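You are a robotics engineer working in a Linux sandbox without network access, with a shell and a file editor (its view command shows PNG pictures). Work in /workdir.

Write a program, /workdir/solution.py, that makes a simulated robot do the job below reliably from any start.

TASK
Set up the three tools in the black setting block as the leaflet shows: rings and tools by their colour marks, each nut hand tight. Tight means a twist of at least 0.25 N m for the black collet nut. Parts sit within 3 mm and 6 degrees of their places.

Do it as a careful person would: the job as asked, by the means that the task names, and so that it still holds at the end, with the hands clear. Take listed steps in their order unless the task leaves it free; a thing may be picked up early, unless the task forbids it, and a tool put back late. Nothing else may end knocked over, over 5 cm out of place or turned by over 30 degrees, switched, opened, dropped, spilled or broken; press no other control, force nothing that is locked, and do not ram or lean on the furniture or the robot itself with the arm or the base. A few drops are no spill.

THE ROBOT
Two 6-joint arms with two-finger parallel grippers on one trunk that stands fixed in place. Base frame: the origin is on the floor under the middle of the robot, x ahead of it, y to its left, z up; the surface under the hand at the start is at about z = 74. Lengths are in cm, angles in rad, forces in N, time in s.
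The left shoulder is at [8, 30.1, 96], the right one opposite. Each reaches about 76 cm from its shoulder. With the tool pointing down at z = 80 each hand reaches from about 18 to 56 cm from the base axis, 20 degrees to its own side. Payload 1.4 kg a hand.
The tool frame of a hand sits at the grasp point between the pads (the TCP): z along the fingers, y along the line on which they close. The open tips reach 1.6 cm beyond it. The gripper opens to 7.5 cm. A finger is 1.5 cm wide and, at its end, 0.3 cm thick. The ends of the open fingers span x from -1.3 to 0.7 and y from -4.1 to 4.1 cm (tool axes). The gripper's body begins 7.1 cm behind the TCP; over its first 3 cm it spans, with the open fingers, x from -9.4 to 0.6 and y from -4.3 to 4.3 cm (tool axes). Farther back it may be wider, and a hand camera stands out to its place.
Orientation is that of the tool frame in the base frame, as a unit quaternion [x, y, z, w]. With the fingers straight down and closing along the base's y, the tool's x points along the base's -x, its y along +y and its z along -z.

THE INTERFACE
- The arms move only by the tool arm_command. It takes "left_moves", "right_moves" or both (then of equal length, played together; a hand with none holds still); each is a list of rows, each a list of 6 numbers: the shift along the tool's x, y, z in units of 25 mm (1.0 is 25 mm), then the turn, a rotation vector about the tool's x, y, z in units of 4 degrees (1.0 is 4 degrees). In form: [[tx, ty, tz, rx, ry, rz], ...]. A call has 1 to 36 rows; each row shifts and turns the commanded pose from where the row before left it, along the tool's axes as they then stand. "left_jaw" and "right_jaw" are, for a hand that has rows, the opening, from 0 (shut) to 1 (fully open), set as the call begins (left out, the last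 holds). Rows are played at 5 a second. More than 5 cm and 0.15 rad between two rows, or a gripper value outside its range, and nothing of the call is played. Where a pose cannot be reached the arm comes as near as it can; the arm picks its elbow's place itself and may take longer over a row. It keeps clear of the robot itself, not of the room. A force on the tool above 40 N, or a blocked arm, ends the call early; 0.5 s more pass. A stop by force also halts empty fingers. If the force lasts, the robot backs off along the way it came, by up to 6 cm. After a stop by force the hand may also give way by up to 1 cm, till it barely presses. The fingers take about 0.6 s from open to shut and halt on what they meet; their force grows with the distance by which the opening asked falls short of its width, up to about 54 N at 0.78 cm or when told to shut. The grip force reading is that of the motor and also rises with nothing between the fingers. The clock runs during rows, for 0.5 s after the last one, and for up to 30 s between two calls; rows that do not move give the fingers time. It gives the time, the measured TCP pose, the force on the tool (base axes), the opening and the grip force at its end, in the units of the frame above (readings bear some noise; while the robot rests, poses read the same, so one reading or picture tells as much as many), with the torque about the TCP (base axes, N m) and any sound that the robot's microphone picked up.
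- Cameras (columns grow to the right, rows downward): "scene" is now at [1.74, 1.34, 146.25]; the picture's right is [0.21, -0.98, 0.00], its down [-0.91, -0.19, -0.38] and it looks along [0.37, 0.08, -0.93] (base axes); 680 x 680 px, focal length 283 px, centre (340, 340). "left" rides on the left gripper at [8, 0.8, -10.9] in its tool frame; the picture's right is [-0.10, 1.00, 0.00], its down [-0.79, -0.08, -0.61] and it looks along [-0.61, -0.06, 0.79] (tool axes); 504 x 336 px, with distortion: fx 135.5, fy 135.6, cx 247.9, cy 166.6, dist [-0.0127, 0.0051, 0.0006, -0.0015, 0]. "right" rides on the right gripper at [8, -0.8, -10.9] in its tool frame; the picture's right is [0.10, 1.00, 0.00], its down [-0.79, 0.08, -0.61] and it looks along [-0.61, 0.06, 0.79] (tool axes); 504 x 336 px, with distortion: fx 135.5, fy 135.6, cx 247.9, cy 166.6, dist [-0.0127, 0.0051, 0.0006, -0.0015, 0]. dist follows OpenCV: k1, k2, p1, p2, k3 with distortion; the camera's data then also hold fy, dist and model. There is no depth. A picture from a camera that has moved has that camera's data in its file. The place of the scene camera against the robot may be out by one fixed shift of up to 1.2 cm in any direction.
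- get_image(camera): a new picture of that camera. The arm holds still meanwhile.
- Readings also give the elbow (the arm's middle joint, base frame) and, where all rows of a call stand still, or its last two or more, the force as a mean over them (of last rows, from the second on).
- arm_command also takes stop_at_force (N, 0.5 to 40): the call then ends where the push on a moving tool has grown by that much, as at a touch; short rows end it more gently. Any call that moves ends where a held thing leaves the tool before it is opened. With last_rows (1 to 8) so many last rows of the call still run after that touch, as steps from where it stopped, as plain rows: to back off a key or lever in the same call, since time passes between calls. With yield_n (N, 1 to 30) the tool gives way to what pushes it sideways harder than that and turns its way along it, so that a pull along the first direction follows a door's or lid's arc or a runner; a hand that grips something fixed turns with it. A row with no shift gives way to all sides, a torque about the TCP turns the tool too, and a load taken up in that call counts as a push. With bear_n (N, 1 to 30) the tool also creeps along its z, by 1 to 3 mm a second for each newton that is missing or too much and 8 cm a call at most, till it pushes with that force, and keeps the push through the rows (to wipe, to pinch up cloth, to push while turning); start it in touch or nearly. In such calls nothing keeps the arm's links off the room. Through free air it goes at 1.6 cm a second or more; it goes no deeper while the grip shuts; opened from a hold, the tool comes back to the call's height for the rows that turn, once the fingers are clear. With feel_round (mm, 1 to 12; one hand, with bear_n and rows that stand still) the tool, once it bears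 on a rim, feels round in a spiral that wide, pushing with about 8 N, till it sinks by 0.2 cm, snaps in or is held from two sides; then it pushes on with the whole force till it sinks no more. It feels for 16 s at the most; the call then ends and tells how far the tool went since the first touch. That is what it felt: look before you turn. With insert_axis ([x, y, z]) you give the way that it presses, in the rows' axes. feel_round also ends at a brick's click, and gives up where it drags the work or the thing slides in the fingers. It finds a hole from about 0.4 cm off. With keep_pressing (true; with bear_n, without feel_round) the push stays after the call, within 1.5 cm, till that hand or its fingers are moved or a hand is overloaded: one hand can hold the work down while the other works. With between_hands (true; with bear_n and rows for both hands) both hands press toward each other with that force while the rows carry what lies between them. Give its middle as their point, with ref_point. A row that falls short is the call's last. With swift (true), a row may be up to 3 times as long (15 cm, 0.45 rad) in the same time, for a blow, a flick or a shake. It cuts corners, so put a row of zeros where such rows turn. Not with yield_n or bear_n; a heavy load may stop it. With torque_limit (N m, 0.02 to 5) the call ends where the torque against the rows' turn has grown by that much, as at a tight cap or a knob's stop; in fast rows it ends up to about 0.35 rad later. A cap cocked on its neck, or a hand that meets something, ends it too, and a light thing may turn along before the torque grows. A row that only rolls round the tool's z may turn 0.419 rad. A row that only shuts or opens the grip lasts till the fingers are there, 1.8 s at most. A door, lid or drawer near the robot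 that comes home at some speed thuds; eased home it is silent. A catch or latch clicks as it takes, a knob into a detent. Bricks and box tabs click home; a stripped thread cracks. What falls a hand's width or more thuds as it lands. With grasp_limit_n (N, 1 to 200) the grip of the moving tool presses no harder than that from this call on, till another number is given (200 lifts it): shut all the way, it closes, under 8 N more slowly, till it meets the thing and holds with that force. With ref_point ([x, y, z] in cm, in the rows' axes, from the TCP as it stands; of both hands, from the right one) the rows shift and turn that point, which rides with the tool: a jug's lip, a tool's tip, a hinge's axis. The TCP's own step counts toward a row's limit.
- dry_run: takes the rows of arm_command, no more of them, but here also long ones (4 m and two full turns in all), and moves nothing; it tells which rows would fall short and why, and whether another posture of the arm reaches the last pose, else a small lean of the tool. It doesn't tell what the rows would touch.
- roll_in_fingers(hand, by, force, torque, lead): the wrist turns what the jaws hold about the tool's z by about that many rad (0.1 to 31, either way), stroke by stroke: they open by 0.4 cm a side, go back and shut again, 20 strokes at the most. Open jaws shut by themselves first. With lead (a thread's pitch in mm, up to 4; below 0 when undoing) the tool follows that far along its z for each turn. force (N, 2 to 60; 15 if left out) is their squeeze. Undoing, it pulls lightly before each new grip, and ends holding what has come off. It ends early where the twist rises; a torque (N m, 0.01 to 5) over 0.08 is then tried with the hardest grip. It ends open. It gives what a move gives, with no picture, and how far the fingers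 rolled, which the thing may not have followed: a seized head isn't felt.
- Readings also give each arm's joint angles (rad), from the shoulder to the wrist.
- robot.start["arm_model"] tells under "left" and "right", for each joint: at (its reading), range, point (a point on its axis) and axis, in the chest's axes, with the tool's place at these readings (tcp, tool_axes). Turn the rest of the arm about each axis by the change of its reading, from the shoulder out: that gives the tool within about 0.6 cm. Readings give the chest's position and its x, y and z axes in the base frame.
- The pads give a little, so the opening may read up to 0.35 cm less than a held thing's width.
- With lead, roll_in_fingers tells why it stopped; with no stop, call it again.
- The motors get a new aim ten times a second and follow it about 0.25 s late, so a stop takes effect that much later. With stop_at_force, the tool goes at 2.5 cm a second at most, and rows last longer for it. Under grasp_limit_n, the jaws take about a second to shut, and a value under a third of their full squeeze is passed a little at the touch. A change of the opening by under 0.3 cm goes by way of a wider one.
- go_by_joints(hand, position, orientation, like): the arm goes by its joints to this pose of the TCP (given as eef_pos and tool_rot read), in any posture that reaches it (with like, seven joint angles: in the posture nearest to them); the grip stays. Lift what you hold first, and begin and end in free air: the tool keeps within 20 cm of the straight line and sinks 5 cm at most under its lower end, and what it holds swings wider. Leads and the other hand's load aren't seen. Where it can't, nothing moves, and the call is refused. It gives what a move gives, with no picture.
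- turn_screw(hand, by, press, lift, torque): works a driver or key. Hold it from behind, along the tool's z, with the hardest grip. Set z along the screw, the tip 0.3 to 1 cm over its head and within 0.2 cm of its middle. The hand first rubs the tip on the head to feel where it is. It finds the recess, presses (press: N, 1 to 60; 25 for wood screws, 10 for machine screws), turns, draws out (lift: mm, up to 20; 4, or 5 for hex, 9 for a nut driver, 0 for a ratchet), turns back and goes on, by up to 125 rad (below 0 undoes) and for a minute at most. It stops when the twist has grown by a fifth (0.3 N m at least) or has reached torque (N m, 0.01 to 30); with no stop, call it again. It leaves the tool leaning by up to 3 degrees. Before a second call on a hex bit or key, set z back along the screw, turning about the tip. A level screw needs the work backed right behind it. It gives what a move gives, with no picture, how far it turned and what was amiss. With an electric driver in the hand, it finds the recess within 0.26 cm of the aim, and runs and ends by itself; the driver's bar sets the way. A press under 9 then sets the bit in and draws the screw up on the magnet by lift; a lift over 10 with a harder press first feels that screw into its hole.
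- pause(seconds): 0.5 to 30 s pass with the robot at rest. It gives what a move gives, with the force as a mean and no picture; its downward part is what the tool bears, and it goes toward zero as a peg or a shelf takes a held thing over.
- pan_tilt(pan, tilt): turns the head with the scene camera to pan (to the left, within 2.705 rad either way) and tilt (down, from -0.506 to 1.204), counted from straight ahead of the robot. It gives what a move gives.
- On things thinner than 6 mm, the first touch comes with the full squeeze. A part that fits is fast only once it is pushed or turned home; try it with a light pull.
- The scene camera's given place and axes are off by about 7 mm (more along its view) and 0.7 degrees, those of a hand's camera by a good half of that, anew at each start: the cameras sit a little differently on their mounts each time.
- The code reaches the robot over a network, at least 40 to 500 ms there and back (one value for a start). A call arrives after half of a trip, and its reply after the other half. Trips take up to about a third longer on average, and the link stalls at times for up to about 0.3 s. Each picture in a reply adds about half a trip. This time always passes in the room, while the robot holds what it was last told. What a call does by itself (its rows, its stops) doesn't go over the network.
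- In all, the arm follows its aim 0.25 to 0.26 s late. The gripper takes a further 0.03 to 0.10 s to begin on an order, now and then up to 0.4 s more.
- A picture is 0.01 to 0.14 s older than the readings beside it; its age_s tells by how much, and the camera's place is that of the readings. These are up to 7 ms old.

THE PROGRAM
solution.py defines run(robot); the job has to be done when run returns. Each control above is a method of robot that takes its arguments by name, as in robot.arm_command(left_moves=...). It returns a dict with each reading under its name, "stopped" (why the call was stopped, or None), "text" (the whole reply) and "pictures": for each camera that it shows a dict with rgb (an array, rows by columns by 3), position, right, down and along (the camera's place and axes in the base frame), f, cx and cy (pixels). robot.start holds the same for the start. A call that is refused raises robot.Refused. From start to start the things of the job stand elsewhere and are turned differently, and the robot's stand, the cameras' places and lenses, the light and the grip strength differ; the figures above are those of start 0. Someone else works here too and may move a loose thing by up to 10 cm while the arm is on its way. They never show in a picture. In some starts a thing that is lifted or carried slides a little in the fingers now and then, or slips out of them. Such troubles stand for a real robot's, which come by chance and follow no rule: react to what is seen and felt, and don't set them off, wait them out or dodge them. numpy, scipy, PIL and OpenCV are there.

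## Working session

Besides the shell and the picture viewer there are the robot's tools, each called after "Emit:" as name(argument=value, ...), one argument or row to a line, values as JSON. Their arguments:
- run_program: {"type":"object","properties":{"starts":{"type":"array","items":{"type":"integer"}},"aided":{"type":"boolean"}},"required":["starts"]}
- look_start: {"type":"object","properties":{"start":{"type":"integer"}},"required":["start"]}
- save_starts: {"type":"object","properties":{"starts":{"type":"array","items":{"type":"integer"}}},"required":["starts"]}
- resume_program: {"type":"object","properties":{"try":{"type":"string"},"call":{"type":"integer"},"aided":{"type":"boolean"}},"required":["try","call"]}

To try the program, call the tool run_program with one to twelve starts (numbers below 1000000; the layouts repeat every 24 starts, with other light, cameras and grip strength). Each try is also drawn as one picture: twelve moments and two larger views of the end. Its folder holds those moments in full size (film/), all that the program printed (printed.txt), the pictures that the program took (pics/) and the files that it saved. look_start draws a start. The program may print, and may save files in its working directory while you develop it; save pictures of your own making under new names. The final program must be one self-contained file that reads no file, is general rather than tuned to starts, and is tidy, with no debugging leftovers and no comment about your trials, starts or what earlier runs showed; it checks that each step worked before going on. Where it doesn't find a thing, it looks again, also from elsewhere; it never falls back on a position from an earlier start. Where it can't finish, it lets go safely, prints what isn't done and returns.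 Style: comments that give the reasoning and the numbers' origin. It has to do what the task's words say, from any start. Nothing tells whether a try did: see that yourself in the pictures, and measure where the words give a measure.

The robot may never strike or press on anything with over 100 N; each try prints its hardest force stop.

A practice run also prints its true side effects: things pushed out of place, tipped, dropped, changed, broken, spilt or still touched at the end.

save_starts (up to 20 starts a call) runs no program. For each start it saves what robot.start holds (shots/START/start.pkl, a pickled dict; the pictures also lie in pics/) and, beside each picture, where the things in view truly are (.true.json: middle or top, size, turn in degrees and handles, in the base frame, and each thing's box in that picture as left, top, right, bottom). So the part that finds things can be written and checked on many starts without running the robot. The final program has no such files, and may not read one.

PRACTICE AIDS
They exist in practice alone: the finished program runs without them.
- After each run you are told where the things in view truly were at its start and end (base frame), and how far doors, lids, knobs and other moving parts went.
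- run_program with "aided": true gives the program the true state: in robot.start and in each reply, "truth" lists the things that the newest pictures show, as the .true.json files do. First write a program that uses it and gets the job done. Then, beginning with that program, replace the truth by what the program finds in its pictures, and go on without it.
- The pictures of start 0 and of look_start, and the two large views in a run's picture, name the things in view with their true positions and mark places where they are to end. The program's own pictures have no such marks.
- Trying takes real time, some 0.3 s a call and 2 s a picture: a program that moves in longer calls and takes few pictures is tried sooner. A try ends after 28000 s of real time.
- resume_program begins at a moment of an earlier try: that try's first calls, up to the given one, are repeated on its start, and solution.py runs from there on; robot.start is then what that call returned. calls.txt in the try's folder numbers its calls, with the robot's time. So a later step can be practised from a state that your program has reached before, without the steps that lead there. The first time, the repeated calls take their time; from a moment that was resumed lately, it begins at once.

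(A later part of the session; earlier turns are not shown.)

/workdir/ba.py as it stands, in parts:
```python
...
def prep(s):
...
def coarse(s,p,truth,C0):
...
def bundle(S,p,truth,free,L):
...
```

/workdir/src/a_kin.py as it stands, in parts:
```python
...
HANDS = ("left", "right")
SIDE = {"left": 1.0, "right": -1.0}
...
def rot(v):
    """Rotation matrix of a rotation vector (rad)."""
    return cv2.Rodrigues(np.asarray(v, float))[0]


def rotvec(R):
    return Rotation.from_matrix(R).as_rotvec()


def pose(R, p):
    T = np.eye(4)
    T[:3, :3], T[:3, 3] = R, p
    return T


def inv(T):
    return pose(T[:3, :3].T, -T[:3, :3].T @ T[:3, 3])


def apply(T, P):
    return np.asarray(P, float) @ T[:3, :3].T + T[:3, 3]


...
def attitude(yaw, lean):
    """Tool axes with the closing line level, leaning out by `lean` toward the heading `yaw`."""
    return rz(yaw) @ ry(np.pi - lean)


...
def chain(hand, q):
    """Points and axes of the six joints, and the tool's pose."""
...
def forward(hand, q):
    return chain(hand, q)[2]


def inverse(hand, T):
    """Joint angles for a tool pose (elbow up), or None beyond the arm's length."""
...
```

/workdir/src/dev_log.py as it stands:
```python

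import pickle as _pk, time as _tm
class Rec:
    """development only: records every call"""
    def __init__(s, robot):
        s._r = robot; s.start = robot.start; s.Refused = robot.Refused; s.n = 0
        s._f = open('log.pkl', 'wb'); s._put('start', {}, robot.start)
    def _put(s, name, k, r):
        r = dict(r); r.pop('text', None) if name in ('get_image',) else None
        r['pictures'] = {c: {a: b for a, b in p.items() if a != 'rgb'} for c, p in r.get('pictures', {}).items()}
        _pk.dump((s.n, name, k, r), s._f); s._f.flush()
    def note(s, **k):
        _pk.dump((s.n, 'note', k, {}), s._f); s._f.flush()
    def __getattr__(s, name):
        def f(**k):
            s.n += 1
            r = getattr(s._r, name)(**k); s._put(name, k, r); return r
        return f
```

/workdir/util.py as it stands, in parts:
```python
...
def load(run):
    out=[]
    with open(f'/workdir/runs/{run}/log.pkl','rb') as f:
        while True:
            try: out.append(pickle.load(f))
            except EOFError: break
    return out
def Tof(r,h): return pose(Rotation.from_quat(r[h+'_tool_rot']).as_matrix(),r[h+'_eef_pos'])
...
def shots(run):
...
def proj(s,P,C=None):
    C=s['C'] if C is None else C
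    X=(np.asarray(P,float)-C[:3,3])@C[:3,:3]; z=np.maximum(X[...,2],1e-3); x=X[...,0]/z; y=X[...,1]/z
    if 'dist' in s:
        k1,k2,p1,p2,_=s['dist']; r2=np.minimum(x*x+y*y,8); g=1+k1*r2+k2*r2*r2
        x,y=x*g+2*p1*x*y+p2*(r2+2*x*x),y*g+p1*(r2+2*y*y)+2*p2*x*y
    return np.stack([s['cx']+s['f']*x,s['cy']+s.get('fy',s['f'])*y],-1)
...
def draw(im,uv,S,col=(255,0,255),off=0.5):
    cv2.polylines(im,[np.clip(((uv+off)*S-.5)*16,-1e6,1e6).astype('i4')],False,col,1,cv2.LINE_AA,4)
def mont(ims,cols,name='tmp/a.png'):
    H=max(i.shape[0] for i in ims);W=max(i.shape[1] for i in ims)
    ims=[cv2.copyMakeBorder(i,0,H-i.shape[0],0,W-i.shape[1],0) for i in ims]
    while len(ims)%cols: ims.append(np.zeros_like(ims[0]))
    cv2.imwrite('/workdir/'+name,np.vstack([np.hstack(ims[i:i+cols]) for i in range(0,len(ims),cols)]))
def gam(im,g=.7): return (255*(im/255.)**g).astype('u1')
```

View /workdir/tmp/a.png

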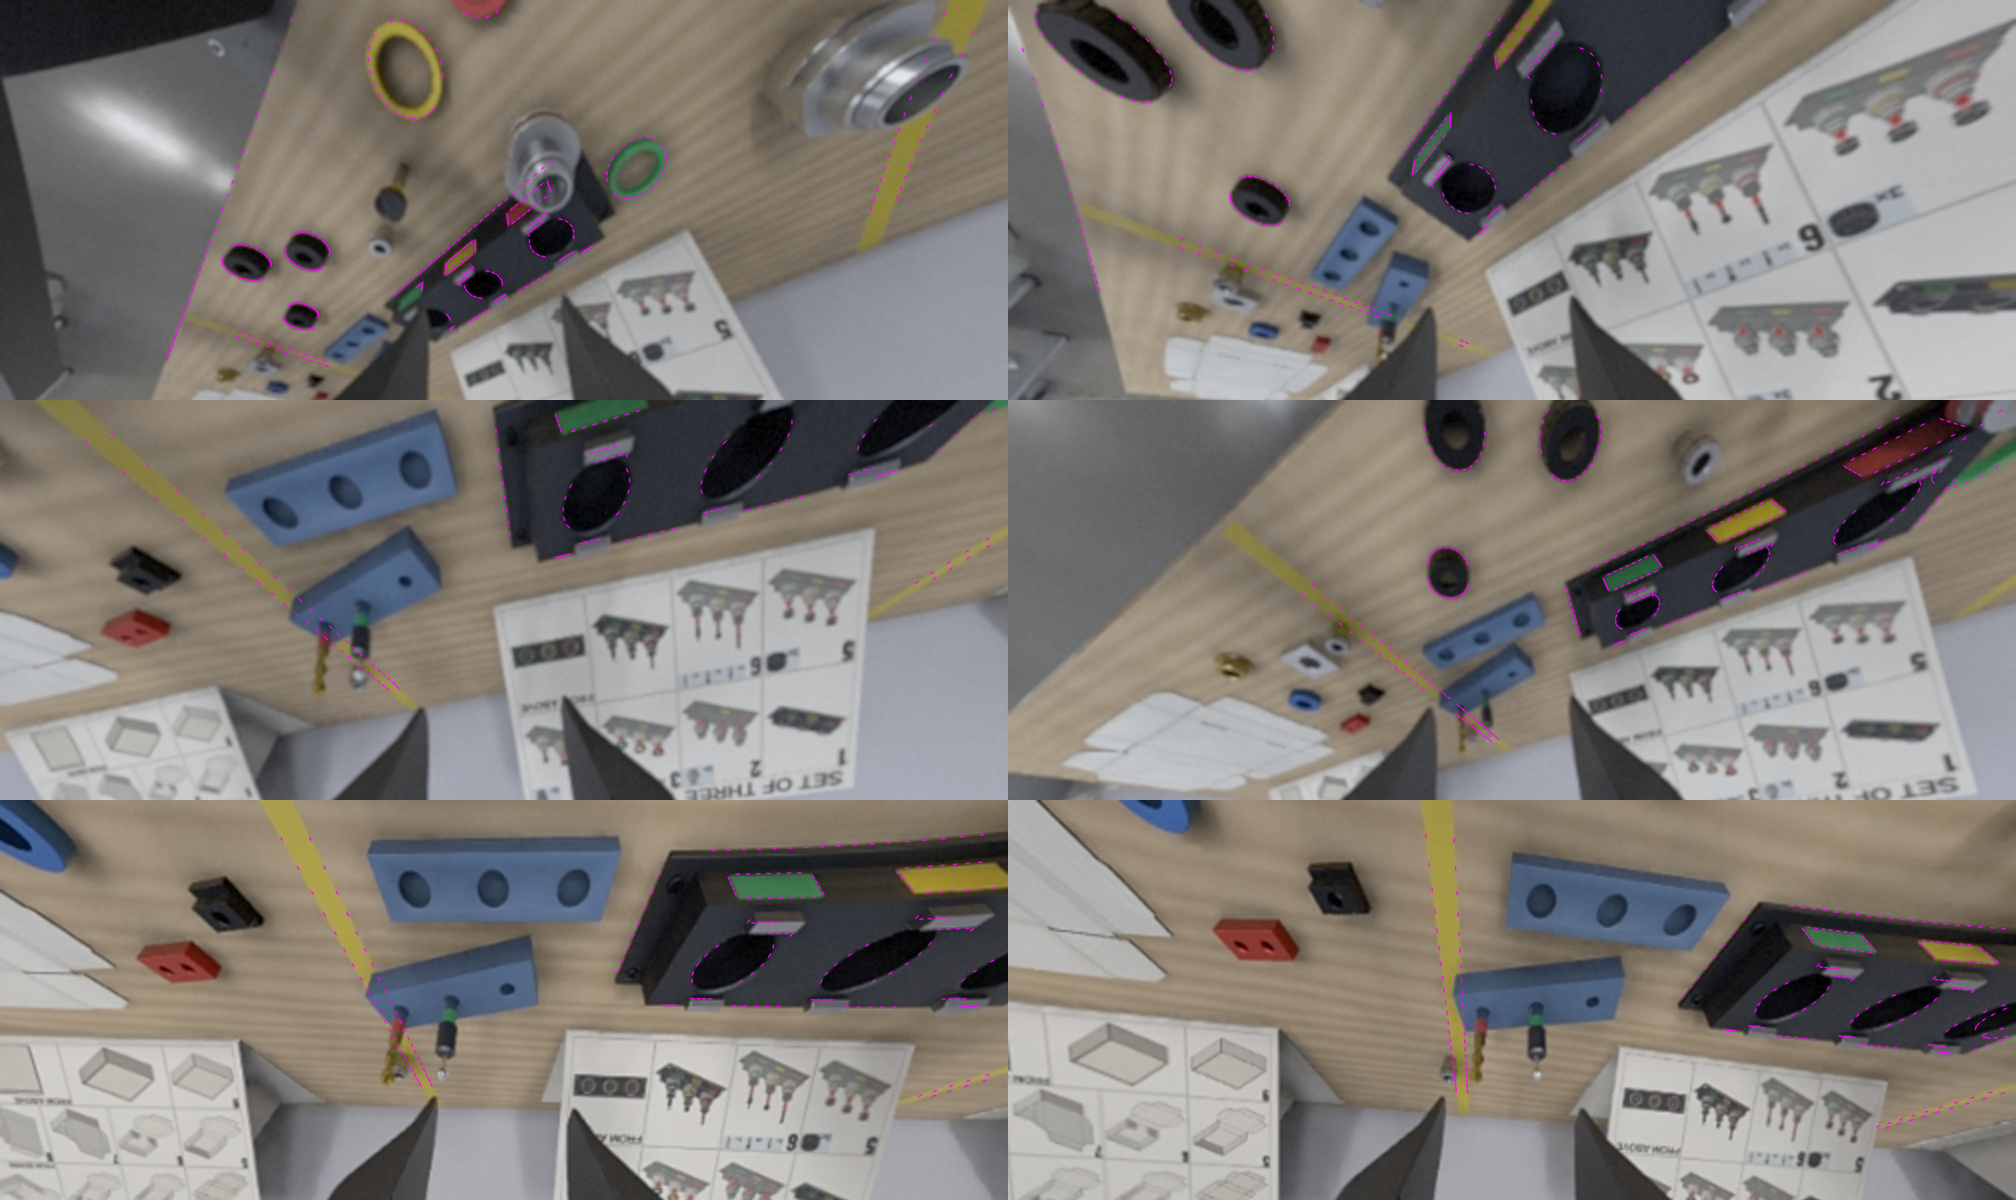

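```bash
cd /workdir; cat > t.py <<'E'
from ba import *
p0,E0=pickle.load(open('tmp/ba0.pkl','rb'))
out={}
for run,b in(('005_start0',(49.5,18.9)),('005_start7',(59.5,2.9)),('005_start11',(49.5,-7.1))):
    S=shots(run); truth=S[0]['truth']; S=S[3:]; p=dict(p0,bx=b[0],by=b[1],ll=1.4,l0=2.75,l1=3.55,lh=.8)
    for i,s in enumerate(S): prep(s); s['E']=E0[i] if run=='005_start0' else coarse(s,p,truth,s['C'])
    for L in (4,3,2,2): bundle(S,p,truth,list(p),L)
    print({k:round(float(v),2) for k,v in p.items()})
    out[run]=(p,[{k:s[k] for k in('cam','E','C','T','q','H','last','n') if k in s} for s in S])
pickle.dump(out,open('tmp/ba.pkl','wb'))
E
time python3 t.py; cat > t2.py <<'E'
from util import *
np.set_printoptions(precision=2,linewidth=200,formatter={'float':lambda x:'%6.2f'%x})
out=pickle.load(open('tmp/ba.pkl','rb'))
for run,(p,S) in list(out.items())[:1]:
    for s in S:
        if s['cam']=='scene': print(s['E'][:3,3]-s['C'][:3,3],np.degrees(rotvec(s['E'][:3,:3]@s['C'][:3,:3].T))); continue
        h=s['cam']; Tt=s['E']@inv(s['C'])@s['T']; q=inverse(h,s['T']); qt=inverse(h,Tt)
        sd=np.sqrt(np.diag(np.linalg.inv(s['H']+1e-6*np.eye(6))))*.3
        print(h[0],np.degrees(q).round(0).astype(int),Tt[:3,3]-s['T'][:3,3],np.degrees(rotvec(s['T'][:3,:3].T@Tt[:3,:3])),np.degrees(qt-q) if qt is not None else '','%.2f'%np.degrees(sd[:3].max()))
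E
python3 t2.py
```

```text
L 4 n 10701 mad 0.198
L 3 n 10287 mad 0.181
L 2 n 9473 mad 0.153
L 2 n 9476 mad 0.154
{'bx': 49.49, 'by': 18.89, 'yaw': 0.0, 'pitch': 9.99, 'top': 4.01, 'hw': 3.92, 'hl': 14.49, 'pw': 4.84, 'pl': 16.43, 'pt': 0.5, 'ml': 2.58, 'm0': 1.15, 'm1': 3.67, 'mx': 0.22, 'br': 2.38, 'll': 1.25, 'l0': 3.14, 'l1': 3.15, 'lh': 1.33, 't1': 40.89, 't2': -40.99, 'tw': 0.96, 'fe': -24.53, 'ringr': 2.65, 'ringh': 1.03, 'nutr': 2.0, 'nuth': 2.01}
L 4 n 12512 mad 0.266
L 3 n 12498 mad 0.215
L 2 n 11661 mad 0.174
L 2 n 11744 mad 0.169
{'bx': 59.46, 'by': 3.91, 'yaw': 0.0, 'pitch': 9.99, 'top': 4.07, 'hw': 3.89, 'hl': 14.46, 'pw': 4.78, 'pl': 16.4, 'pt': 0.5, 'ml': 2.58, 'm0': 1.22, 'm1': 3.63, 'mx': 0.23, 'br': 2.34, 'll': 1.05, 'l0': 3.24, 'l1': 2.92, 'lh': 1.34, 't1': 40.86, 't2': -41.02, 'tw': 0.95, 'fe': -24.56, 'ringr': 2.63, 'ringh': 0.89, 'nutr': 1.98, 'nuth': 2.03}
L 4 n 11798 mad 0.282
L 3 n 11728 mad 0.216
L 2 n 10832 mad 0.175
L 2 n 10834 mad 0.172
{'bx': 49.37, 'by': -6.19, 'yaw': 0.0, 'pitch': 9.95, 'top': 4.06, 'hw': 3.91, 'hl': 14.46, 'pw': 4.8, 'pl': 16.33, 'pt': 0.5, 'ml': 2.55, 'm0': 1.25, 'm1': 3.66, 'mx': 0.19, 'br': 2.37, 'll': 1.26, 'l0': 3.12, 'l1': 3.2, 'lh': 1.23, 't1': 40.79, 't2': -40.76, 'tw': 0.95, 'fe': -24.36, 'ringr': 2.73, 'ringh': 0.73, 'nutr': 2.02, 'nuth': 1.91}
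[  1.05   0.20   1.41] [  0.06   0.16   0.01]
l [ -8   3 117  27  83 -11] [ -0.08   0.02  -0.46] [ -0.63   3.31   1.80] [  0.89   2.34  -2.60   3.32   1.76  -1.36] 0.08
l [  3   8 103  52  81 -30] [ -0.02   0.35  -0.15] [  0.29   3.09   1.75] [  0.32   2.31  -2.68   3.16   1.42  -1.86] 0.08
l [ 22  26  82  45  84 -12] [  0.03   0.74  -0.38] [ -0.46   2.99   2.04] [ -0.26   2.03  -2.89   3.70   1.03  -2.55] 0.07
l [ 41  38  62  50 110  32] [ -0.03   0.84  -0.47] [ -2.31   1.56   3.42] [ -0.14   1.85  -2.66   3.45   1.14  -2.62] 0.09
l [50 45 46 62 95  9] [  0.52   1.02  -0.35] [ -1.82   3.07   2.54] [ -0.57   4.19  -7.47   6.53   1.15  -2.72] 0.10
l [ 2 30 68 73 94 24] [ -0.40  -0.04   0.02] [ -2.11   1.83   2.61] [  0.80   2.05  -3.15   3.70   1.32  -1.61] 0.08
l [  5  18  98  39  81 -19] [ -0.09   0.33  -0.48] [ -0.20   3.07   1.66] [  0.28   2.18  -2.57   3.20   1.34  -1.83] 0.06
l [  2 -25 124  50  91   1] [ -0.24   0.16  -0.44] [ -0.75   2.49   2.61] [  0.73   1.73  -0.79   1.57   1.11  -1.92] 0.05
l [ 60  52  32  72 102  24] [  0.68   1.25  -0.87] [ -2.77   3.26   2.99] [ -0.79   8.71 -15.56  10.84   1.03  -2.88] 0.17
l [ 54  25  79  54 106  33] [  0.34   1.00  -0.24] [ -2.25   2.21   3.60] [ -0.65   2.02  -2.92   3.91   0.56  -3.34] 0.10
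l [39  7 94 64 93  8] [  0.15   0.93  -0.07] [ -1.76   2.34   2.74] [ -0.35   1.43  -1.59   2.67   1.38  -2.94] 0.08
l [ 30 -20 119  57 106  32] [ -0.17   0.64  -0.27] [ -2.01   1.50   3.42] [ -0.04   1.47  -0.77   1.71   0.96  -2.76] 0.06
l [  5  -9 124  51  88  -9] [ -0.12   0.34   0.00] [ -0.72   2.66   2.38] [  0.44   1.99  -1.77   2.28   1.25  -2.00] 0.05
l [32 32 60 66 99 22] [ -0.03   0.80  -0.21] [ -2.06   2.10   2.87] [ -0.20   2.32  -3.60   3.99   1.09  -2.62] 0.07
l [ 26  -1 121  27  80 -15] [  0.32   0.61  -0.44] [ -0.56   3.81   1.70] [ -0.09   2.81  -3.18   3.92   1.58  -2.35] 0.06
l [58 35 70 49 97 14] [  0.85   1.13  -0.29] [ -1.58   3.04   2.68] [ -1.12   2.46  -4.06   4.80   0.45  -3.29] 0.14
l [ 46   7 105  45  90  -1] [  0.60   1.15  -0.16] [ -0.83   3.17   2.55] [ -1.29   1.88  -2.37   3.60   0.52  -3.73] 0.12
l [ 3 23 76 67 90 -2] [ -0.26   0.14  -0.07] [ -0.86   2.61   2.54] [  0.52   2.01  -2.77   3.33   1.09  -2.02] 0.05
l [ 30   1 100  54 101  23] [ -0.03   0.74  -0.27] [ -2.02   2.10   2.99] [ -0.24   1.80  -1.79   2.69   1.03  -2.67] 0.06
l [20 28 67 61 92  2] [ -0.21   0.48  -0.32] [ -1.19   2.59   2.58] [  0.20   1.95  -2.76   3.43   1.24  -2.30] 0.07
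l [ 40  14 100  61  91   2] [  0.48   1.16   0.24] [ -1.21   2.55   2.63] [ -1.10   1.52  -2.14   3.14   1.16  -3.67] 0.10
l [ 26  48  47  57  78 -24] [  0.17   0.54  -0.63] [  0.34   3.53   1.79] [ -0.05   5.17  -8.99   7.24   1.16  -2.52] 0.07
r [-12   2 106  48  89  -1] [ -0.50  -0.60  -0.03] [ -0.65  -1.18   0.72] [ -1.77  -1.76   2.16  -1.51  -1.42  -0.87] 0.27
r [54 42 55 49 99 14] [ -0.32  -0.43   0.07] [  0.17  -0.79   0.48] [  0.10  -2.59   4.52  -2.65   0.42   0.43] 0.07
r [ 31  30  82  43 109  33] [ -0.78   0.01   0.25] [ -0.55  -0.55   0.52] [  0.48  -2.30   3.09  -1.44   0.06   0.72] 0.09
r [-15  -5 123  33  87  -6] [ -0.45  -0.52   0.27] [  0.02  -1.48   0.51] [ -1.49  -1.97   1.61  -1.03  -0.90  -0.68] 0.31
r [ 17  28  79  51 105  32] [ -0.67  -0.15   0.44] [ -0.59  -0.65   0.76] [ -0.03  -2.59   3.00  -1.32  -0.15   0.51] 0.63
r [35 39 58 79 92 19] [ -0.27  -0.27   0.27] [ -0.08  -1.22   0.59] [ -0.00  -2.56   3.46  -2.08   0.33   0.54] 0.06
r [ 33  29  68  64  81 -24] [  0.03  -0.23   0.35] [  0.95  -0.82  -0.01] [ -0.10  -1.45   1.54  -1.23   0.50   0.07] 0.07
r [20 23 88 43 99 17] [ -0.56  -0.15   0.42] [ -0.42  -0.70   0.32] [ -0.04  -2.12   2.21  -0.89  -0.21   0.16] 0.11
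r [-14 -20 127  45  90  -1] [ -0.24  -0.55  -0.04] [ -0.71  -0.81   0.53] [ -2.25  -0.92   0.91  -0.75  -1.80  -1.44] 0.22
r [-11  -5 122  47  98  25] [  0.02  -0.91  -0.93] [ -4.14  -1.32   2.65] [ -4.39  -1.87   4.33  -5.78  -4.59  -1.82] 583.71
r [ 24  -9 122  40  71 -32] [  0.17  -0.62   0.35] [  1.33  -1.00  -0.04] [ -1.10  -1.66   0.95  -0.60   0.08  -0.54] 0.09
r [ 17  21  80  51 109  33] [ -1.77   1.54   1.26] [  1.94  -0.18  -0.72] [  3.66  -1.14  -1.54   4.92   3.34   3.13] 2.73
r [ 47   9 109  43  97  17] [ -0.28  -0.32   0.38] [ -0.08  -0.78   0.61] [ -0.02  -1.79   1.30  -0.28   0.15   0.50] 0.07
r [ 45  15 102  38  86 -10] [ -0.18  -0.31   0.31] [  0.83  -0.95   0.11] [  0.13  -1.76   1.79  -1.12   0.71   0.30] 0.07
r [ -1  26  81  72  90 -20] [ -0.03  -0.51   0.41] [  0.48  -1.62   0.35] [ -0.85  -1.75   1.37  -1.30  -0.14  -0.49] 0.05
r [61 23 73 58 95 11] [ -0.13  -0.10   0.30] [  0.15  -0.42   0.51] [  0.13  -0.69   0.40  -0.08   0.29   0.60] 0.10
r [ 45  -2 118  34  94   6] [ -0.35  -0.32   0.40] [  0.12  -0.91   0.27] [  0.15  -1.95   1.23  -0.17   0.31   0.34] 0.07
r [-13   0 107  69  92  24] [ -0.11  -0.58  -0.19] [ -1.49   0.07   0.11] [ -2.09  -0.38   0.85  -1.03  -1.54  -2.00] 0.38
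r [  4  27  68  62  85 -13] [ -0.27  -0.74   0.35] [  0.38  -1.02   0.57] [ -1.01  -1.84   2.11  -1.27  -0.26  -0.27] 0.09
r [59 28 87 32 84 -9] [  0.12  -0.46   0.17] [  0.56  -0.57   0.27] [ -0.32  -1.32   1.79  -1.10   0.29   0.07] 0.08
r [ 28   6 102  54  92   5] [ -0.35  -0.24   0.43] [ -0.03  -1.31   0.15] [ -0.06  -2.16   1.56  -0.71   0.07   0.06] 0.09
r [ -5  11 100  44 106  31] [ -0.90  -2.35  -2.83] [ -5.72   6.09   2.59] [ -8.16   1.44   4.05  -4.26 -11.23  -4.55] 588.27
real	1m46.536s
user	1m46.509s
sys	0m0.180s
```

```bash
cd /workdir; cat > t2.py <<'E'
from util import *
from scipy.optimize import least_squares
np.set_printoptions(precision=2,linewidth=200,formatter={'float':lambda x:'%6.2f'%x})
out=pickle.load(open('tmp/ba.pkl','rb'))
def grav(h,q):
    P,A,T=chain(h,q); coms=[P[1],(P[1]+P[2])/2,(P[2]+P[3])/2,(P[3]+P[4])/2,P[4],P[4]+T[:3,2]*7+T[:3,0]*1]; m=[0,1.5,1.0,.45,.35,.75]
    return np.array([sum(np.cross(coms[k]-P[j],[0,0,-9.81*m[k]])@A[j] for k in range(j,6))/100 for j in range(6)])
for run,(p,S) in out.items():
  for h in HANDS:
    D=[];prev=None
    for s in S:
        if s['cam']!=h: continue
        q=inverse(h,s['T']); s['qq']=q; s['dir']=np.zeros(6) if prev is None else np.clip((q-prev)/.02,-1,1); prev=q; s['g']=grav(h,q)
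        sd=np.sqrt(np.diag(np.linalg.inv(s['H']+1e-6*np.eye(6))))*.3
        if np.degrees(sd[:3].max())<.13: D.append(s)
    X0=inv(D[0]['T'])@D[0]['C']
    for name in('offs','offs+base','offs+grav','offs+grav+back','offs+base+grav+back','offs+gain+grav'):
        def err(x):
            r=[]
            for s in D:
                q=s['qq']+x[:6]
                if 'grav' in name: q=q+x[18:24]*s['g']
                if 'back' in name: q=q+x[24:30]*s['dir']
                if 'gain' in name: q=q+x[24:30]*(s['qq']-[.4,.3,1.5,.9,1.57,0])
                T=forward(h,q)@pose(rot(x[6:9]),x[9:12])
                if 'base' in name: T=pose(np.eye(3),[6,30*SIDE[h],96])@pose(rot(x[12:15]),x[15:18])@pose(np.eye(3),[-6,-30*SIDE[h],-96])@T
                Tt=s['E']@inv(X0)
                C=T@X0
                r.append(np.r_[np.degrees(rotvec(C[:3,:3]@s['E'][:3,:3].T)),C[:3,3]-s['E'][:3,3],T[:3,3]-Tt[:3,3]])
            return np.array(r)
        sg=np.r_[[.05]*6,[.05]*3,[1]*3,[.02]*3,[1]*3,[.02]*6,[.02]*6]
        r=least_squares(lambda x:np.r_[(err(x)[:,[0,1,2,6,7,8]]/[.15,.15,.15,.05,.05,.05]).ravel(),x/sg],np.zeros(30),x_scale=sg,loss='soft_l1'); x=r.x; e=err(x)
        print(run[4:],h,len(D),'%-20s'%name,'rms',np.sqrt((e**2).mean(0))[[0,1,2,6,7,8]])
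        if name in('offs+grav+back',): print('      d',np.degrees(x[:6]),'X',np.degrees(x[6:9]),x[9:12],'\n      g',np.degrees(x[18:24]),'b',np.degrees(x[24:30]))
E
python3 t2.py
```

```text
start0 left 20 offs                 rms [  0.22   0.25   0.22   0.13   0.30   0.16]
start0 left 20 offs+base            rms [  0.20   0.24   0.22   0.06   0.08   0.07]
start0 left 20 offs+grav            rms [  0.22   0.31   0.20   0.12   0.31   0.08]
start0 left 20 offs+grav+back       rms [  0.20   0.33   0.16   0.12   0.29   0.07]
      d [ -0.03   1.26  -7.98   3.73   1.12  -1.22] X [  0.05   0.03   1.18] [ -0.34   0.05   0.46] 
      g [ -0.00  -0.04   1.11  -0.11   1.05  -0.01] b [ -0.09   0.04   0.09  -0.01  -0.19  -0.04]
start0 left 20 offs+base+grav+back  rms [  0.16   0.19   0.16   0.06   0.06   0.05]
start0 left 20 offs+gain+grav       rms [  0.29   0.31   0.41   0.06   0.16   0.08]
start0 right 14 offs                 rms [  0.25   0.27   0.19   0.09   0.18   0.10]
start0 right 14 offs+base            rms [  0.09   0.26   0.19   0.09   0.09   0.04]
start0 right 14 offs+grav            rms [  0.20   0.19   0.15   0.09   0.19   0.05]
start0 right 14 offs+grav+back       rms [  0.23   0.19   0.06   0.05   0.19   0.05]
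      d [  0.32  -1.64   0.65  -1.11  -0.20   0.16] X [  0.67   0.30   0.43] [  0.63  -0.46  -0.14] 
      g [  0.00   0.10  -0.07   0.70   0.92  -0.00] b [ -0.14   0.03   0.01  -0.04  -0.02  -0.08]
start0 right 14 offs+base+grav+back  rms [  0.11   0.16   0.06   0.04   0.05   0.03]
start0 right 14 offs+gain+grav       rms [  0.20   0.20   0.16   0.10   0.15   0.05]
start7 left 22 offs                 rms [  0.33   0.22   0.17   0.14   0.18   0.07]
start7 left 22 offs+base            rms [  0.13   0.22   0.17   0.07   0.08   0.05]
start7 left 22 offs+grav            rms [  0.33   0.19   0.18   0.13   0.19   0.06]
start7 left 22 offs+grav+back       rms [  0.33   0.18   0.08   0.12   0.17   0.06]
      d [ -0.70  -0.05  -0.70   1.31  -1.85  -0.20] X [ -0.00  -0.10  -0.08] [  0.39   0.50  -0.09] 
      g [ -0.00   0.01   0.10   0.51  -0.40   0.01] b [ -0.17  -0.06  -0.00   0.02  -0.09  -0.02]
start7 left 22 offs+base+grav+back  rms [  0.12   0.16   0.09   0.05   0.05   0.04]
start7 left 22 offs+gain+grav       rms [  0.34   0.16   0.19   0.13   0.14   0.06]
start7 right 19 offs                 rms [  0.13   0.21   0.15   0.25   0.21   0.11]
start7 right 19 offs+base            rms [  0.11   0.17   0.14   0.07   0.08   0.07]
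start7 right 19 offs+grav            rms [  0.15   0.18   0.15   0.24   0.21   0.10]
start7 right 19 offs+grav+back       rms [  0.15   0.17   0.12   0.19   0.21   0.10]
      d [ -0.05   0.63  -4.00   1.46   0.18  -1.78] X [ -0.06   0.40  -1.89] [  0.79   0.10   0.32] 
      g [ -0.00   0.02   0.46   0.33  -1.39  -0.00] b [ -0.17  -0.06  -0.01   0.01  -0.05  -0.07]
start7 right 19 offs+base+grav+back  rms [  0.12   0.17   0.09   0.06   0.05   0.06]
start7 right 19 offs+gain+grav       rms [  0.14   0.17   0.43   0.12   0.09   0.10]
start11 left 19 offs                 rms [  0.45   0.52   0.19   0.16   0.41   0.19]
start11 left 19 offs+base            rms [  0.24   0.44   0.19   0.10   0.13   0.10]
start11 left 19 offs+grav            rms [  0.45   0.50   0.18   0.13   0.42   0.16]
start11 left 19 offs+grav+back       rms [  0.40   0.52   0.12   0.15   0.39   0.16]
      d [ -1.04   0.13  -5.33   3.75  -0.79   0.25] X [  0.09   0.18  -0.17] [ -0.82  -0.15   0.68] 
      g [  0.00   0.02   0.91   0.69   0.71  -0.01] b [ -0.13  -0.05   0.16   0.25  -0.29  -0.02]
start11 left 19 offs+base+grav+back  rms [  0.17   0.37   0.12   0.10   0.08   0.09]
start11 left 19 offs+gain+grav       rms [  0.49   0.49   0.28   0.13   0.30   0.18]
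start11 right 21 offs                 rms [  0.42   0.32   0.19   0.19   0.23   0.12]
start11 right 21 offs+base            rms [  0.13   0.27   0.19   0.13   0.10   0.08]
start11 right 21 offs+grav            rms [  0.40   0.29   0.16   0.19   0.23   0.11]
start11 right 21 offs+grav+back       rms [  0.37   0.31   0.15   0.13   0.20   0.12]
      d [  0.38   0.55  -1.49   0.71   2.00   0.18] X [ -0.04   0.37   0.19] [  0.66  -0.00   0.10] 
      g [ -0.00  -0.01   0.16   0.19  -0.44  -0.00] b [ -0.23  -0.07  -0.03  -0.21  -0.16  -0.12]
start11 right 21 offs+base+grav+back  rms [  0.16   0.27   0.10   0.11   0.04   0.06]
start11 right 21 offs+gain+grav       rms [  0.44   0.25   0.35   0.09   0.11   0.12]
```

```bash
cd /workdir
cat > src/exp2.py <<'E'
def mkrows(T0,T1,v=3.5,w=7):
    rv=rotvec(T0[:3,:3].T@T1[:3,:3]); d=T1[:3,3]-T0[:3,3]
    n=int(max(1,np.ceil(np.linalg.norm(d)/v),np.ceil(np.degrees(np.linalg.norm(rv))/w)))
    out=[];R=T0[:3,:3]
    for i in range(n):
        out.append([*(R.T@d/n/2.5),*(np.degrees(rv)/n/4)]); R=R@rot(rv/n)
    return [[float(x) for x in r] for r in out]
def run(robot):
    robot=Rec(robot); s=robot.start
    cmd={h:pose(Rotation.from_quat(s[h+'_tool_rot']).as_matrix(),s[h+'_eef_pos']) for h in HANDS}
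    def goT(h,T,**k):
        print(inverse(h,T))
        r=robot.arm_command(**{h+'_moves':mkrows(cmd[h],T)},**k); cmd[h]=T; robot.note(cmd=T,hand=h); print(r['stopped'],r[h+'_eef_pos']); return r
    def go(h,p,yaw,lean,**k): return goT(h,pose(attitude(np.radians(yaw),np.radians(lean)),p),**k)
    go('left',[38,14,92],0,10)
    go('right',[40,-6,100],70,35); robot.get_image(camera='right'); robot.get_image(camera='left')
    go('left',[38,14,92],0,10,left_jaw=0.5); robot.get_image(camera='right'); robot.get_image(camera='left')
    go('left',[38,14,92],0,10,left_jaw=0.0); robot.get_image(camera='right'); robot.get_image(camera='left')
    go('left',[38,14,92],-90,0,left_jaw=1); robot.get_image(camera='right')
    go('left',[38,14,92],-90,0,left_jaw=.5); robot.get_image(camera='right')
    go('left',[38,14,92],-90,0,left_jaw=0); robot.get_image(camera='right')
    go('left',[38,18,92],60,0,left_jaw=1); robot.get_image(camera='right')
    r=robot.go_by_joints(hand='left',position=[40,30,95],orientation=[0,1,0,0]); print(r['text'])
    r=robot.arm_command(left_moves=[[0]*6]*3); print(r['text'])
E
cat src/a_kin.py src/dev_log.py src/exp2.py > solution.py
cat > t.py <<'E'
from util import *
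ims=[]
for h in HANDS:
    A=np.array([cv2.imread(f'shots/{s}/pics/000_{h}.png') for s in range(24)])
    ims+=[cv2.resize(gam(x[120:270,130:370].astype('u1'),.55),None,fx=3,fy=3,interpolation=cv2.INTER_CUBIC) for x in (A[0],A[5],A.mean(0))]
mont(ims,3)
E
python3 t.py
```

```text
(no output)
```

Emit:
run_program(
  starts=[0],
)

```text
start 0: the program ran to its end; ended at 21 s after 20 calls; force stops 0; side effects: none; picture: runs/006_start0/film.png
truly, at the start (base frame, cm): bare collet chuck middle [42.0, 32.3, 78.9], turned -50.0 degrees; red marker ring middle [31.3, 35.5, 74.7], turned -123.0 degrees; spring collet middle [36.8, -23.3, 75.7], turned 47.0 degrees; twist drill middle [55.4, -18.7, 80.2], turned 14.0 degrees; bare collet chuck middle [51.8, 51.2, 78.9], turned 7.0 degrees; yellow marker ring middle [31.7, 27.6, 74.7], turned 179.0 degrees; spring collet middle [38.1, 13.9, 75.7], turned -164.0 degrees; countersink middle [35.5, 21.4, 78.3], turned 43.0 degrees; bare collet chuck middle [40.9, 57.2, 78.9], turned -52.0 degrees; green marker ring middle [50.8, 38.6, 74.7], turned 73.0 degrees; spring collet middle [67.2, -23.4, 75.7], turned -154.0 degrees; edge finder middle [54.1, -13.4, 80.1], turned 14.0 degrees; black collet nut middle [33.1, 5.4, 75.2], turned -90.0 degrees; black collet nut middle [28.8, -1.7, 75.2], turned -47.0 degrees; black collet nut middle [37.1, -8.1, 75.2], turned 96.0 degrees; brass bush middle [33.9, -39.1, 75.0], turned -90.0 degrees
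truly, at the end (base frame, cm): bare collet chuck middle [42.0, 32.3, 78.9], turned -50.0 degrees; red marker ring middle [31.3, 35.5, 74.7], turned -123.0 degrees; spring collet middle [36.8, -23.3, 75.7], turned 47.0 degrees; twist drill middle [55.4, -18.7, 80.2], turned 14.0 degrees; bare collet chuck middle [51.8, 51.2, 78.9], turned 7.0 degrees; yellow marker ring middle [31.7, 27.6, 74.7], turned 179.0 degrees; spring collet middle [38.1, 13.9, 75.7], turned -164.0 degrees; countersink middle [35.5, 21.4, 78.3], turned 43.0 degrees; bare collet chuck middle [40.9, 57.2, 78.9], turned -52.0 degrees; green marker ring middle [50.8, 38.6, 74.7], turned 73.0 degrees; spring collet middle [67.2, -23.4, 75.7], turned -154.0 degrees; edge finder middle [54.1, -13.4, 80.1], turned 14.0 degrees; black collet nut middle [33.1, 5.4, 75.2], turned -90.0 degrees; black collet nut middle [28.8, -1.7, 75.2], turned -47.0 degrees; black collet nut middle [37.1, -8.1, 75.2], turned 96.0 degrees; collet stand middle [45.9, -9.1, 74.8], turned -90.0 degrees
[0.44621215 0.35054853 1.63353641 0.99976669 1.6458048  0.44028113]
None [37.45, 14.19, 92.17]
[ 0.52278874  0.23702407  1.53403186  0.8784859   1.19281653 -0.60295365]
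None [39.82, -6.44, 100.1]
[0.44621215 0.35054853 1.63353641 0.99976669 1.6458048  0.44028113]
None [37.46, 14.16, 92.18]
[0.44621215 0.35054853 1.63353641 0.99976669 1.6458048  0.44028113]
None [37.47, 14.16, 92.19]
[ 0.56753762  0.43131718  1.53698172  1.17329375  1.57079633 -1.0032587 ]
None [38.22, 14.05, 92.27]
[ 0.56753762  0.43131718  1.53698172  1.17329375  1.57079633 -1.0032587 ]
None [38.2, 14.06, 92.26]
[ 0.56753762  0.43131718  1.53698172  1.17329375  1.57079633 -1.0032587 ]
None [38.2, 14.06, 92.25]
[0.23503312 0.32541939 1.68446427 1.131709   1.57079633 1.28223067]
None [38.0, 17.84, 91.76]
time: 19.4
left_eef_pos: [39.89, 29.94, 95.03]
left_tool_rot: [-0.004, 1.0, 0.001, 0.005]
left_wrist_force: [-2.2, -1.1, 0.4]
left_ft_torque: [0.03, -0.04, 0.04]
left_opening: 7.48
left_grip_force: 0.1
left_joint angles: [0.002, 0.422, 0.0, 1.426, 1.283, 1.573, 0.007]
left_elbow: [18.78, 30.0, 120.07]
right_eef_pos: [39.87, -6.33, 100.21]
right_tool_rot: [-0.542, 0.786, 0.17, 0.244]
right_wrist_force: [-1.4, -1.0, 0.1]
right_ft_torque: [-0.04, 0.03, -0.04]
right_opening: 7.5
right_grip_force: 0.0
right_joint angles: [0.52, 0.23, 0.0, 1.532, 0.892, 1.201, -0.595]
right_elbow: [12.99, -25.99, 121.71]
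chest position: [-0.01, -0.0, 95.99]
chest axes: [[1.0, 0.0, 0.0], [0.0, 1.0, 0.0], [0.0, 0.0, 1.0]]
head pan, tilt: [0.209, 1.182]
time: 20.6
left_eef_pos: [39.88, 29.94, 95.12]
left_tool_rot: [-0.002, 1.0, 0.001, 0.004]
left_wrist_force: [-3.0, -0.6, -1.9]
left_mean force: [-3.81, -0.17, -1.48]
left_ft_torque: [-0.02, -0.02, 0.0]
left_opening: 7.48
left_grip_force: 0.1
left_joint angles: [0.002, 0.424, 0.0, 1.421, 1.288, 1.574, 0.005]
left_elbow: [18.9, 29.99, 120.08]
right_eef_pos: [39.88, -6.33, 100.21]
right_tool_rot: [-0.542, 0.786, 0.17, 0.244]
right_wrist_force: [-1.7, -1.8, -0.7]
right_mean force: [-1.85, -1.26, -1.15]
right_ft_torque: [-0.03, -0.02, -0.02]
right_opening: 7.5
right_grip_force: 0.1
right_joint angles: [0.52, 0.23, 0.0, 1.532, 0.892, 1.201, -0.595]
right_elbow: [12.99, -25.99, 121.71]
left joints allow a turn about the tool's z of: [2.094, -2.094]
chest position: [-0.01, -0.0, 95.99]
chest axes: [[1.0, 0.0, 0.0], [0.0, 1.0, 0.0], [0.0, 0.0, 1.0]]
head pan, tilt: [0.209, 1.182]
```

View /workdir/tmp/a.png

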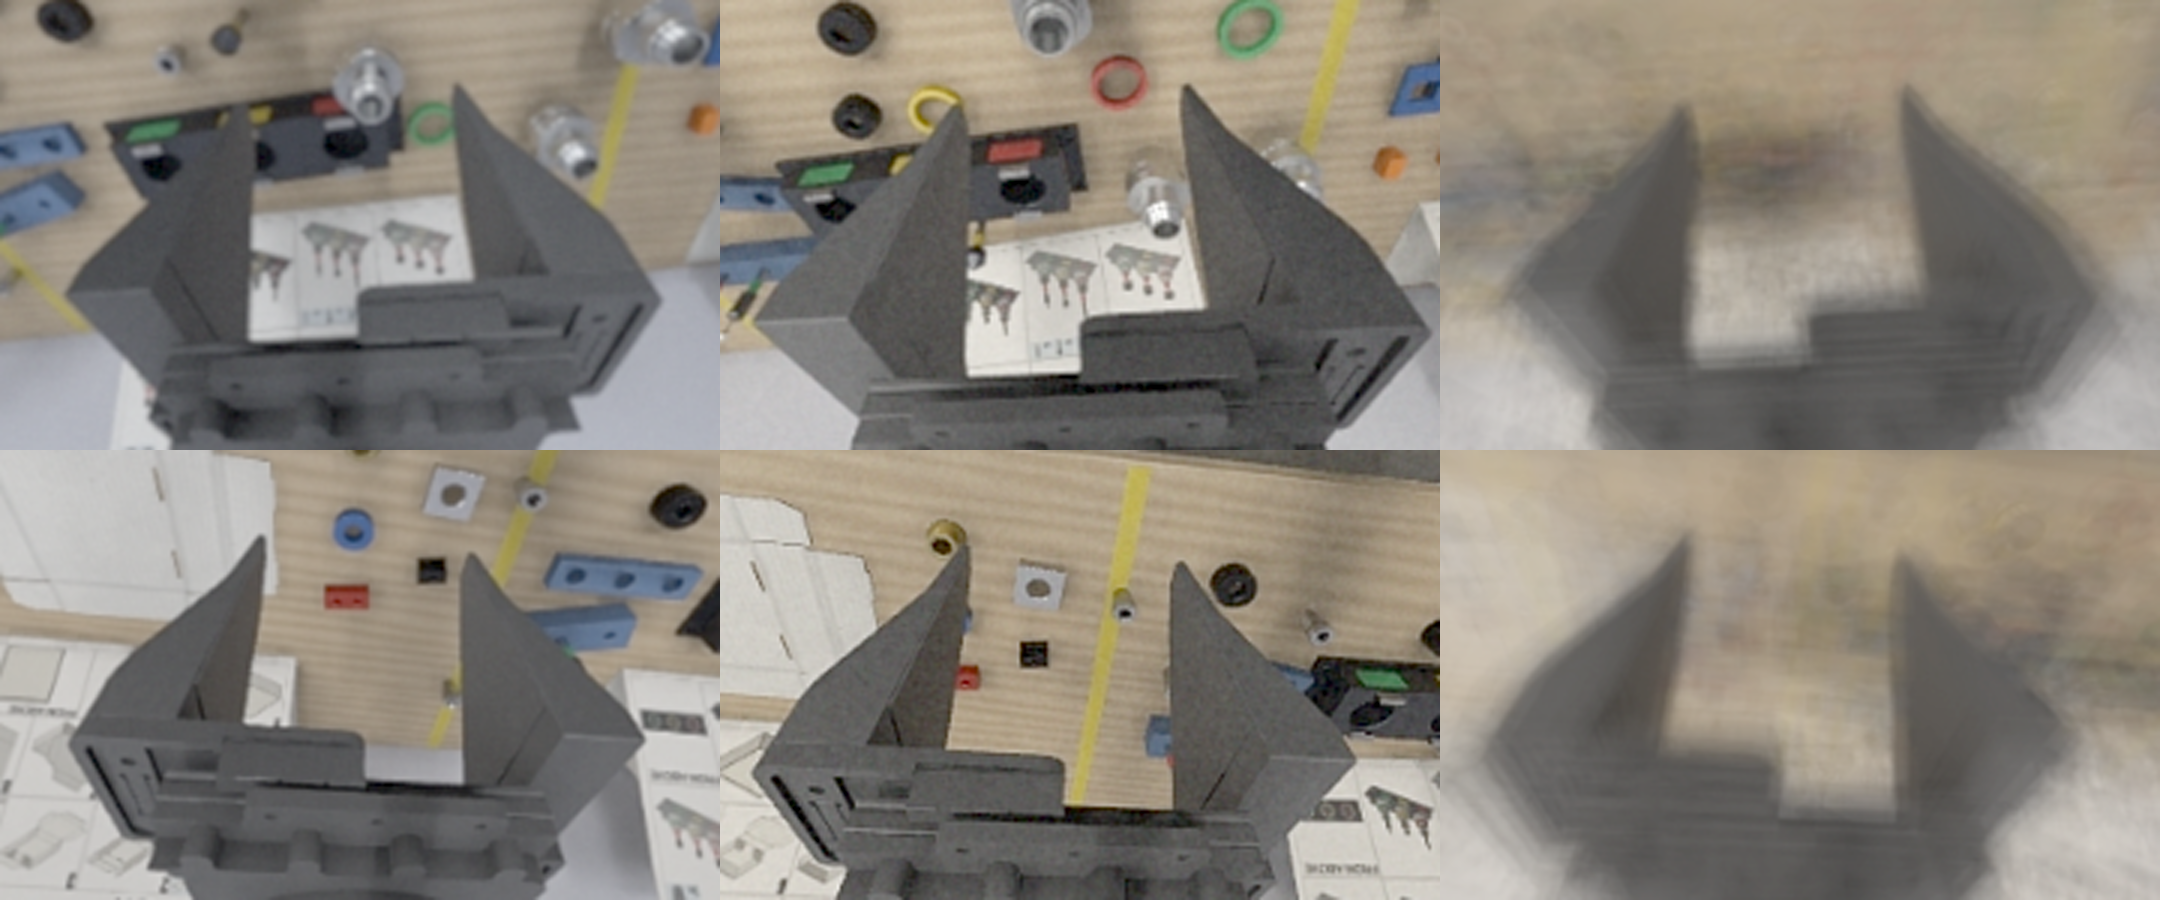

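```bash
cd /workdir; cat > t.py <<'E'
from util import *
S=shots('006_start0')[3:]
R=[s for s in S if s['cam']=='right']; Lf=[s for s in S if s['cam']=='left']
ims=[]
for s in [R[0],R[3],R[5],R[6]]:
    Z=3; im=cv2.resize(gam(s['bgr'],.5),None,fx=Z,fy=Z,interpolation=cv2.INTER_CUBIC)
    T=Tof(s['last'],'left')
    for e,c in zip(np.eye(3),[(0,0,255),(0,255,0),(255,0,0)]): draw(im,proj(s,apply(T,[[0,0,0],e*5])),Z,c,0)
    ims.append(im[40*Z:300*Z,130*Z:400*Z][::-1,::-1].copy())
ims+=[cv2.resize(gam(x['bgr'][100:280,115:385],.55),None,fx=3,fy=3,interpolation=cv2.INTER_CUBIC) for x in Lf[1:]]
mont(ims,3)
E
python3 t.py
```

```text
(no output)
```

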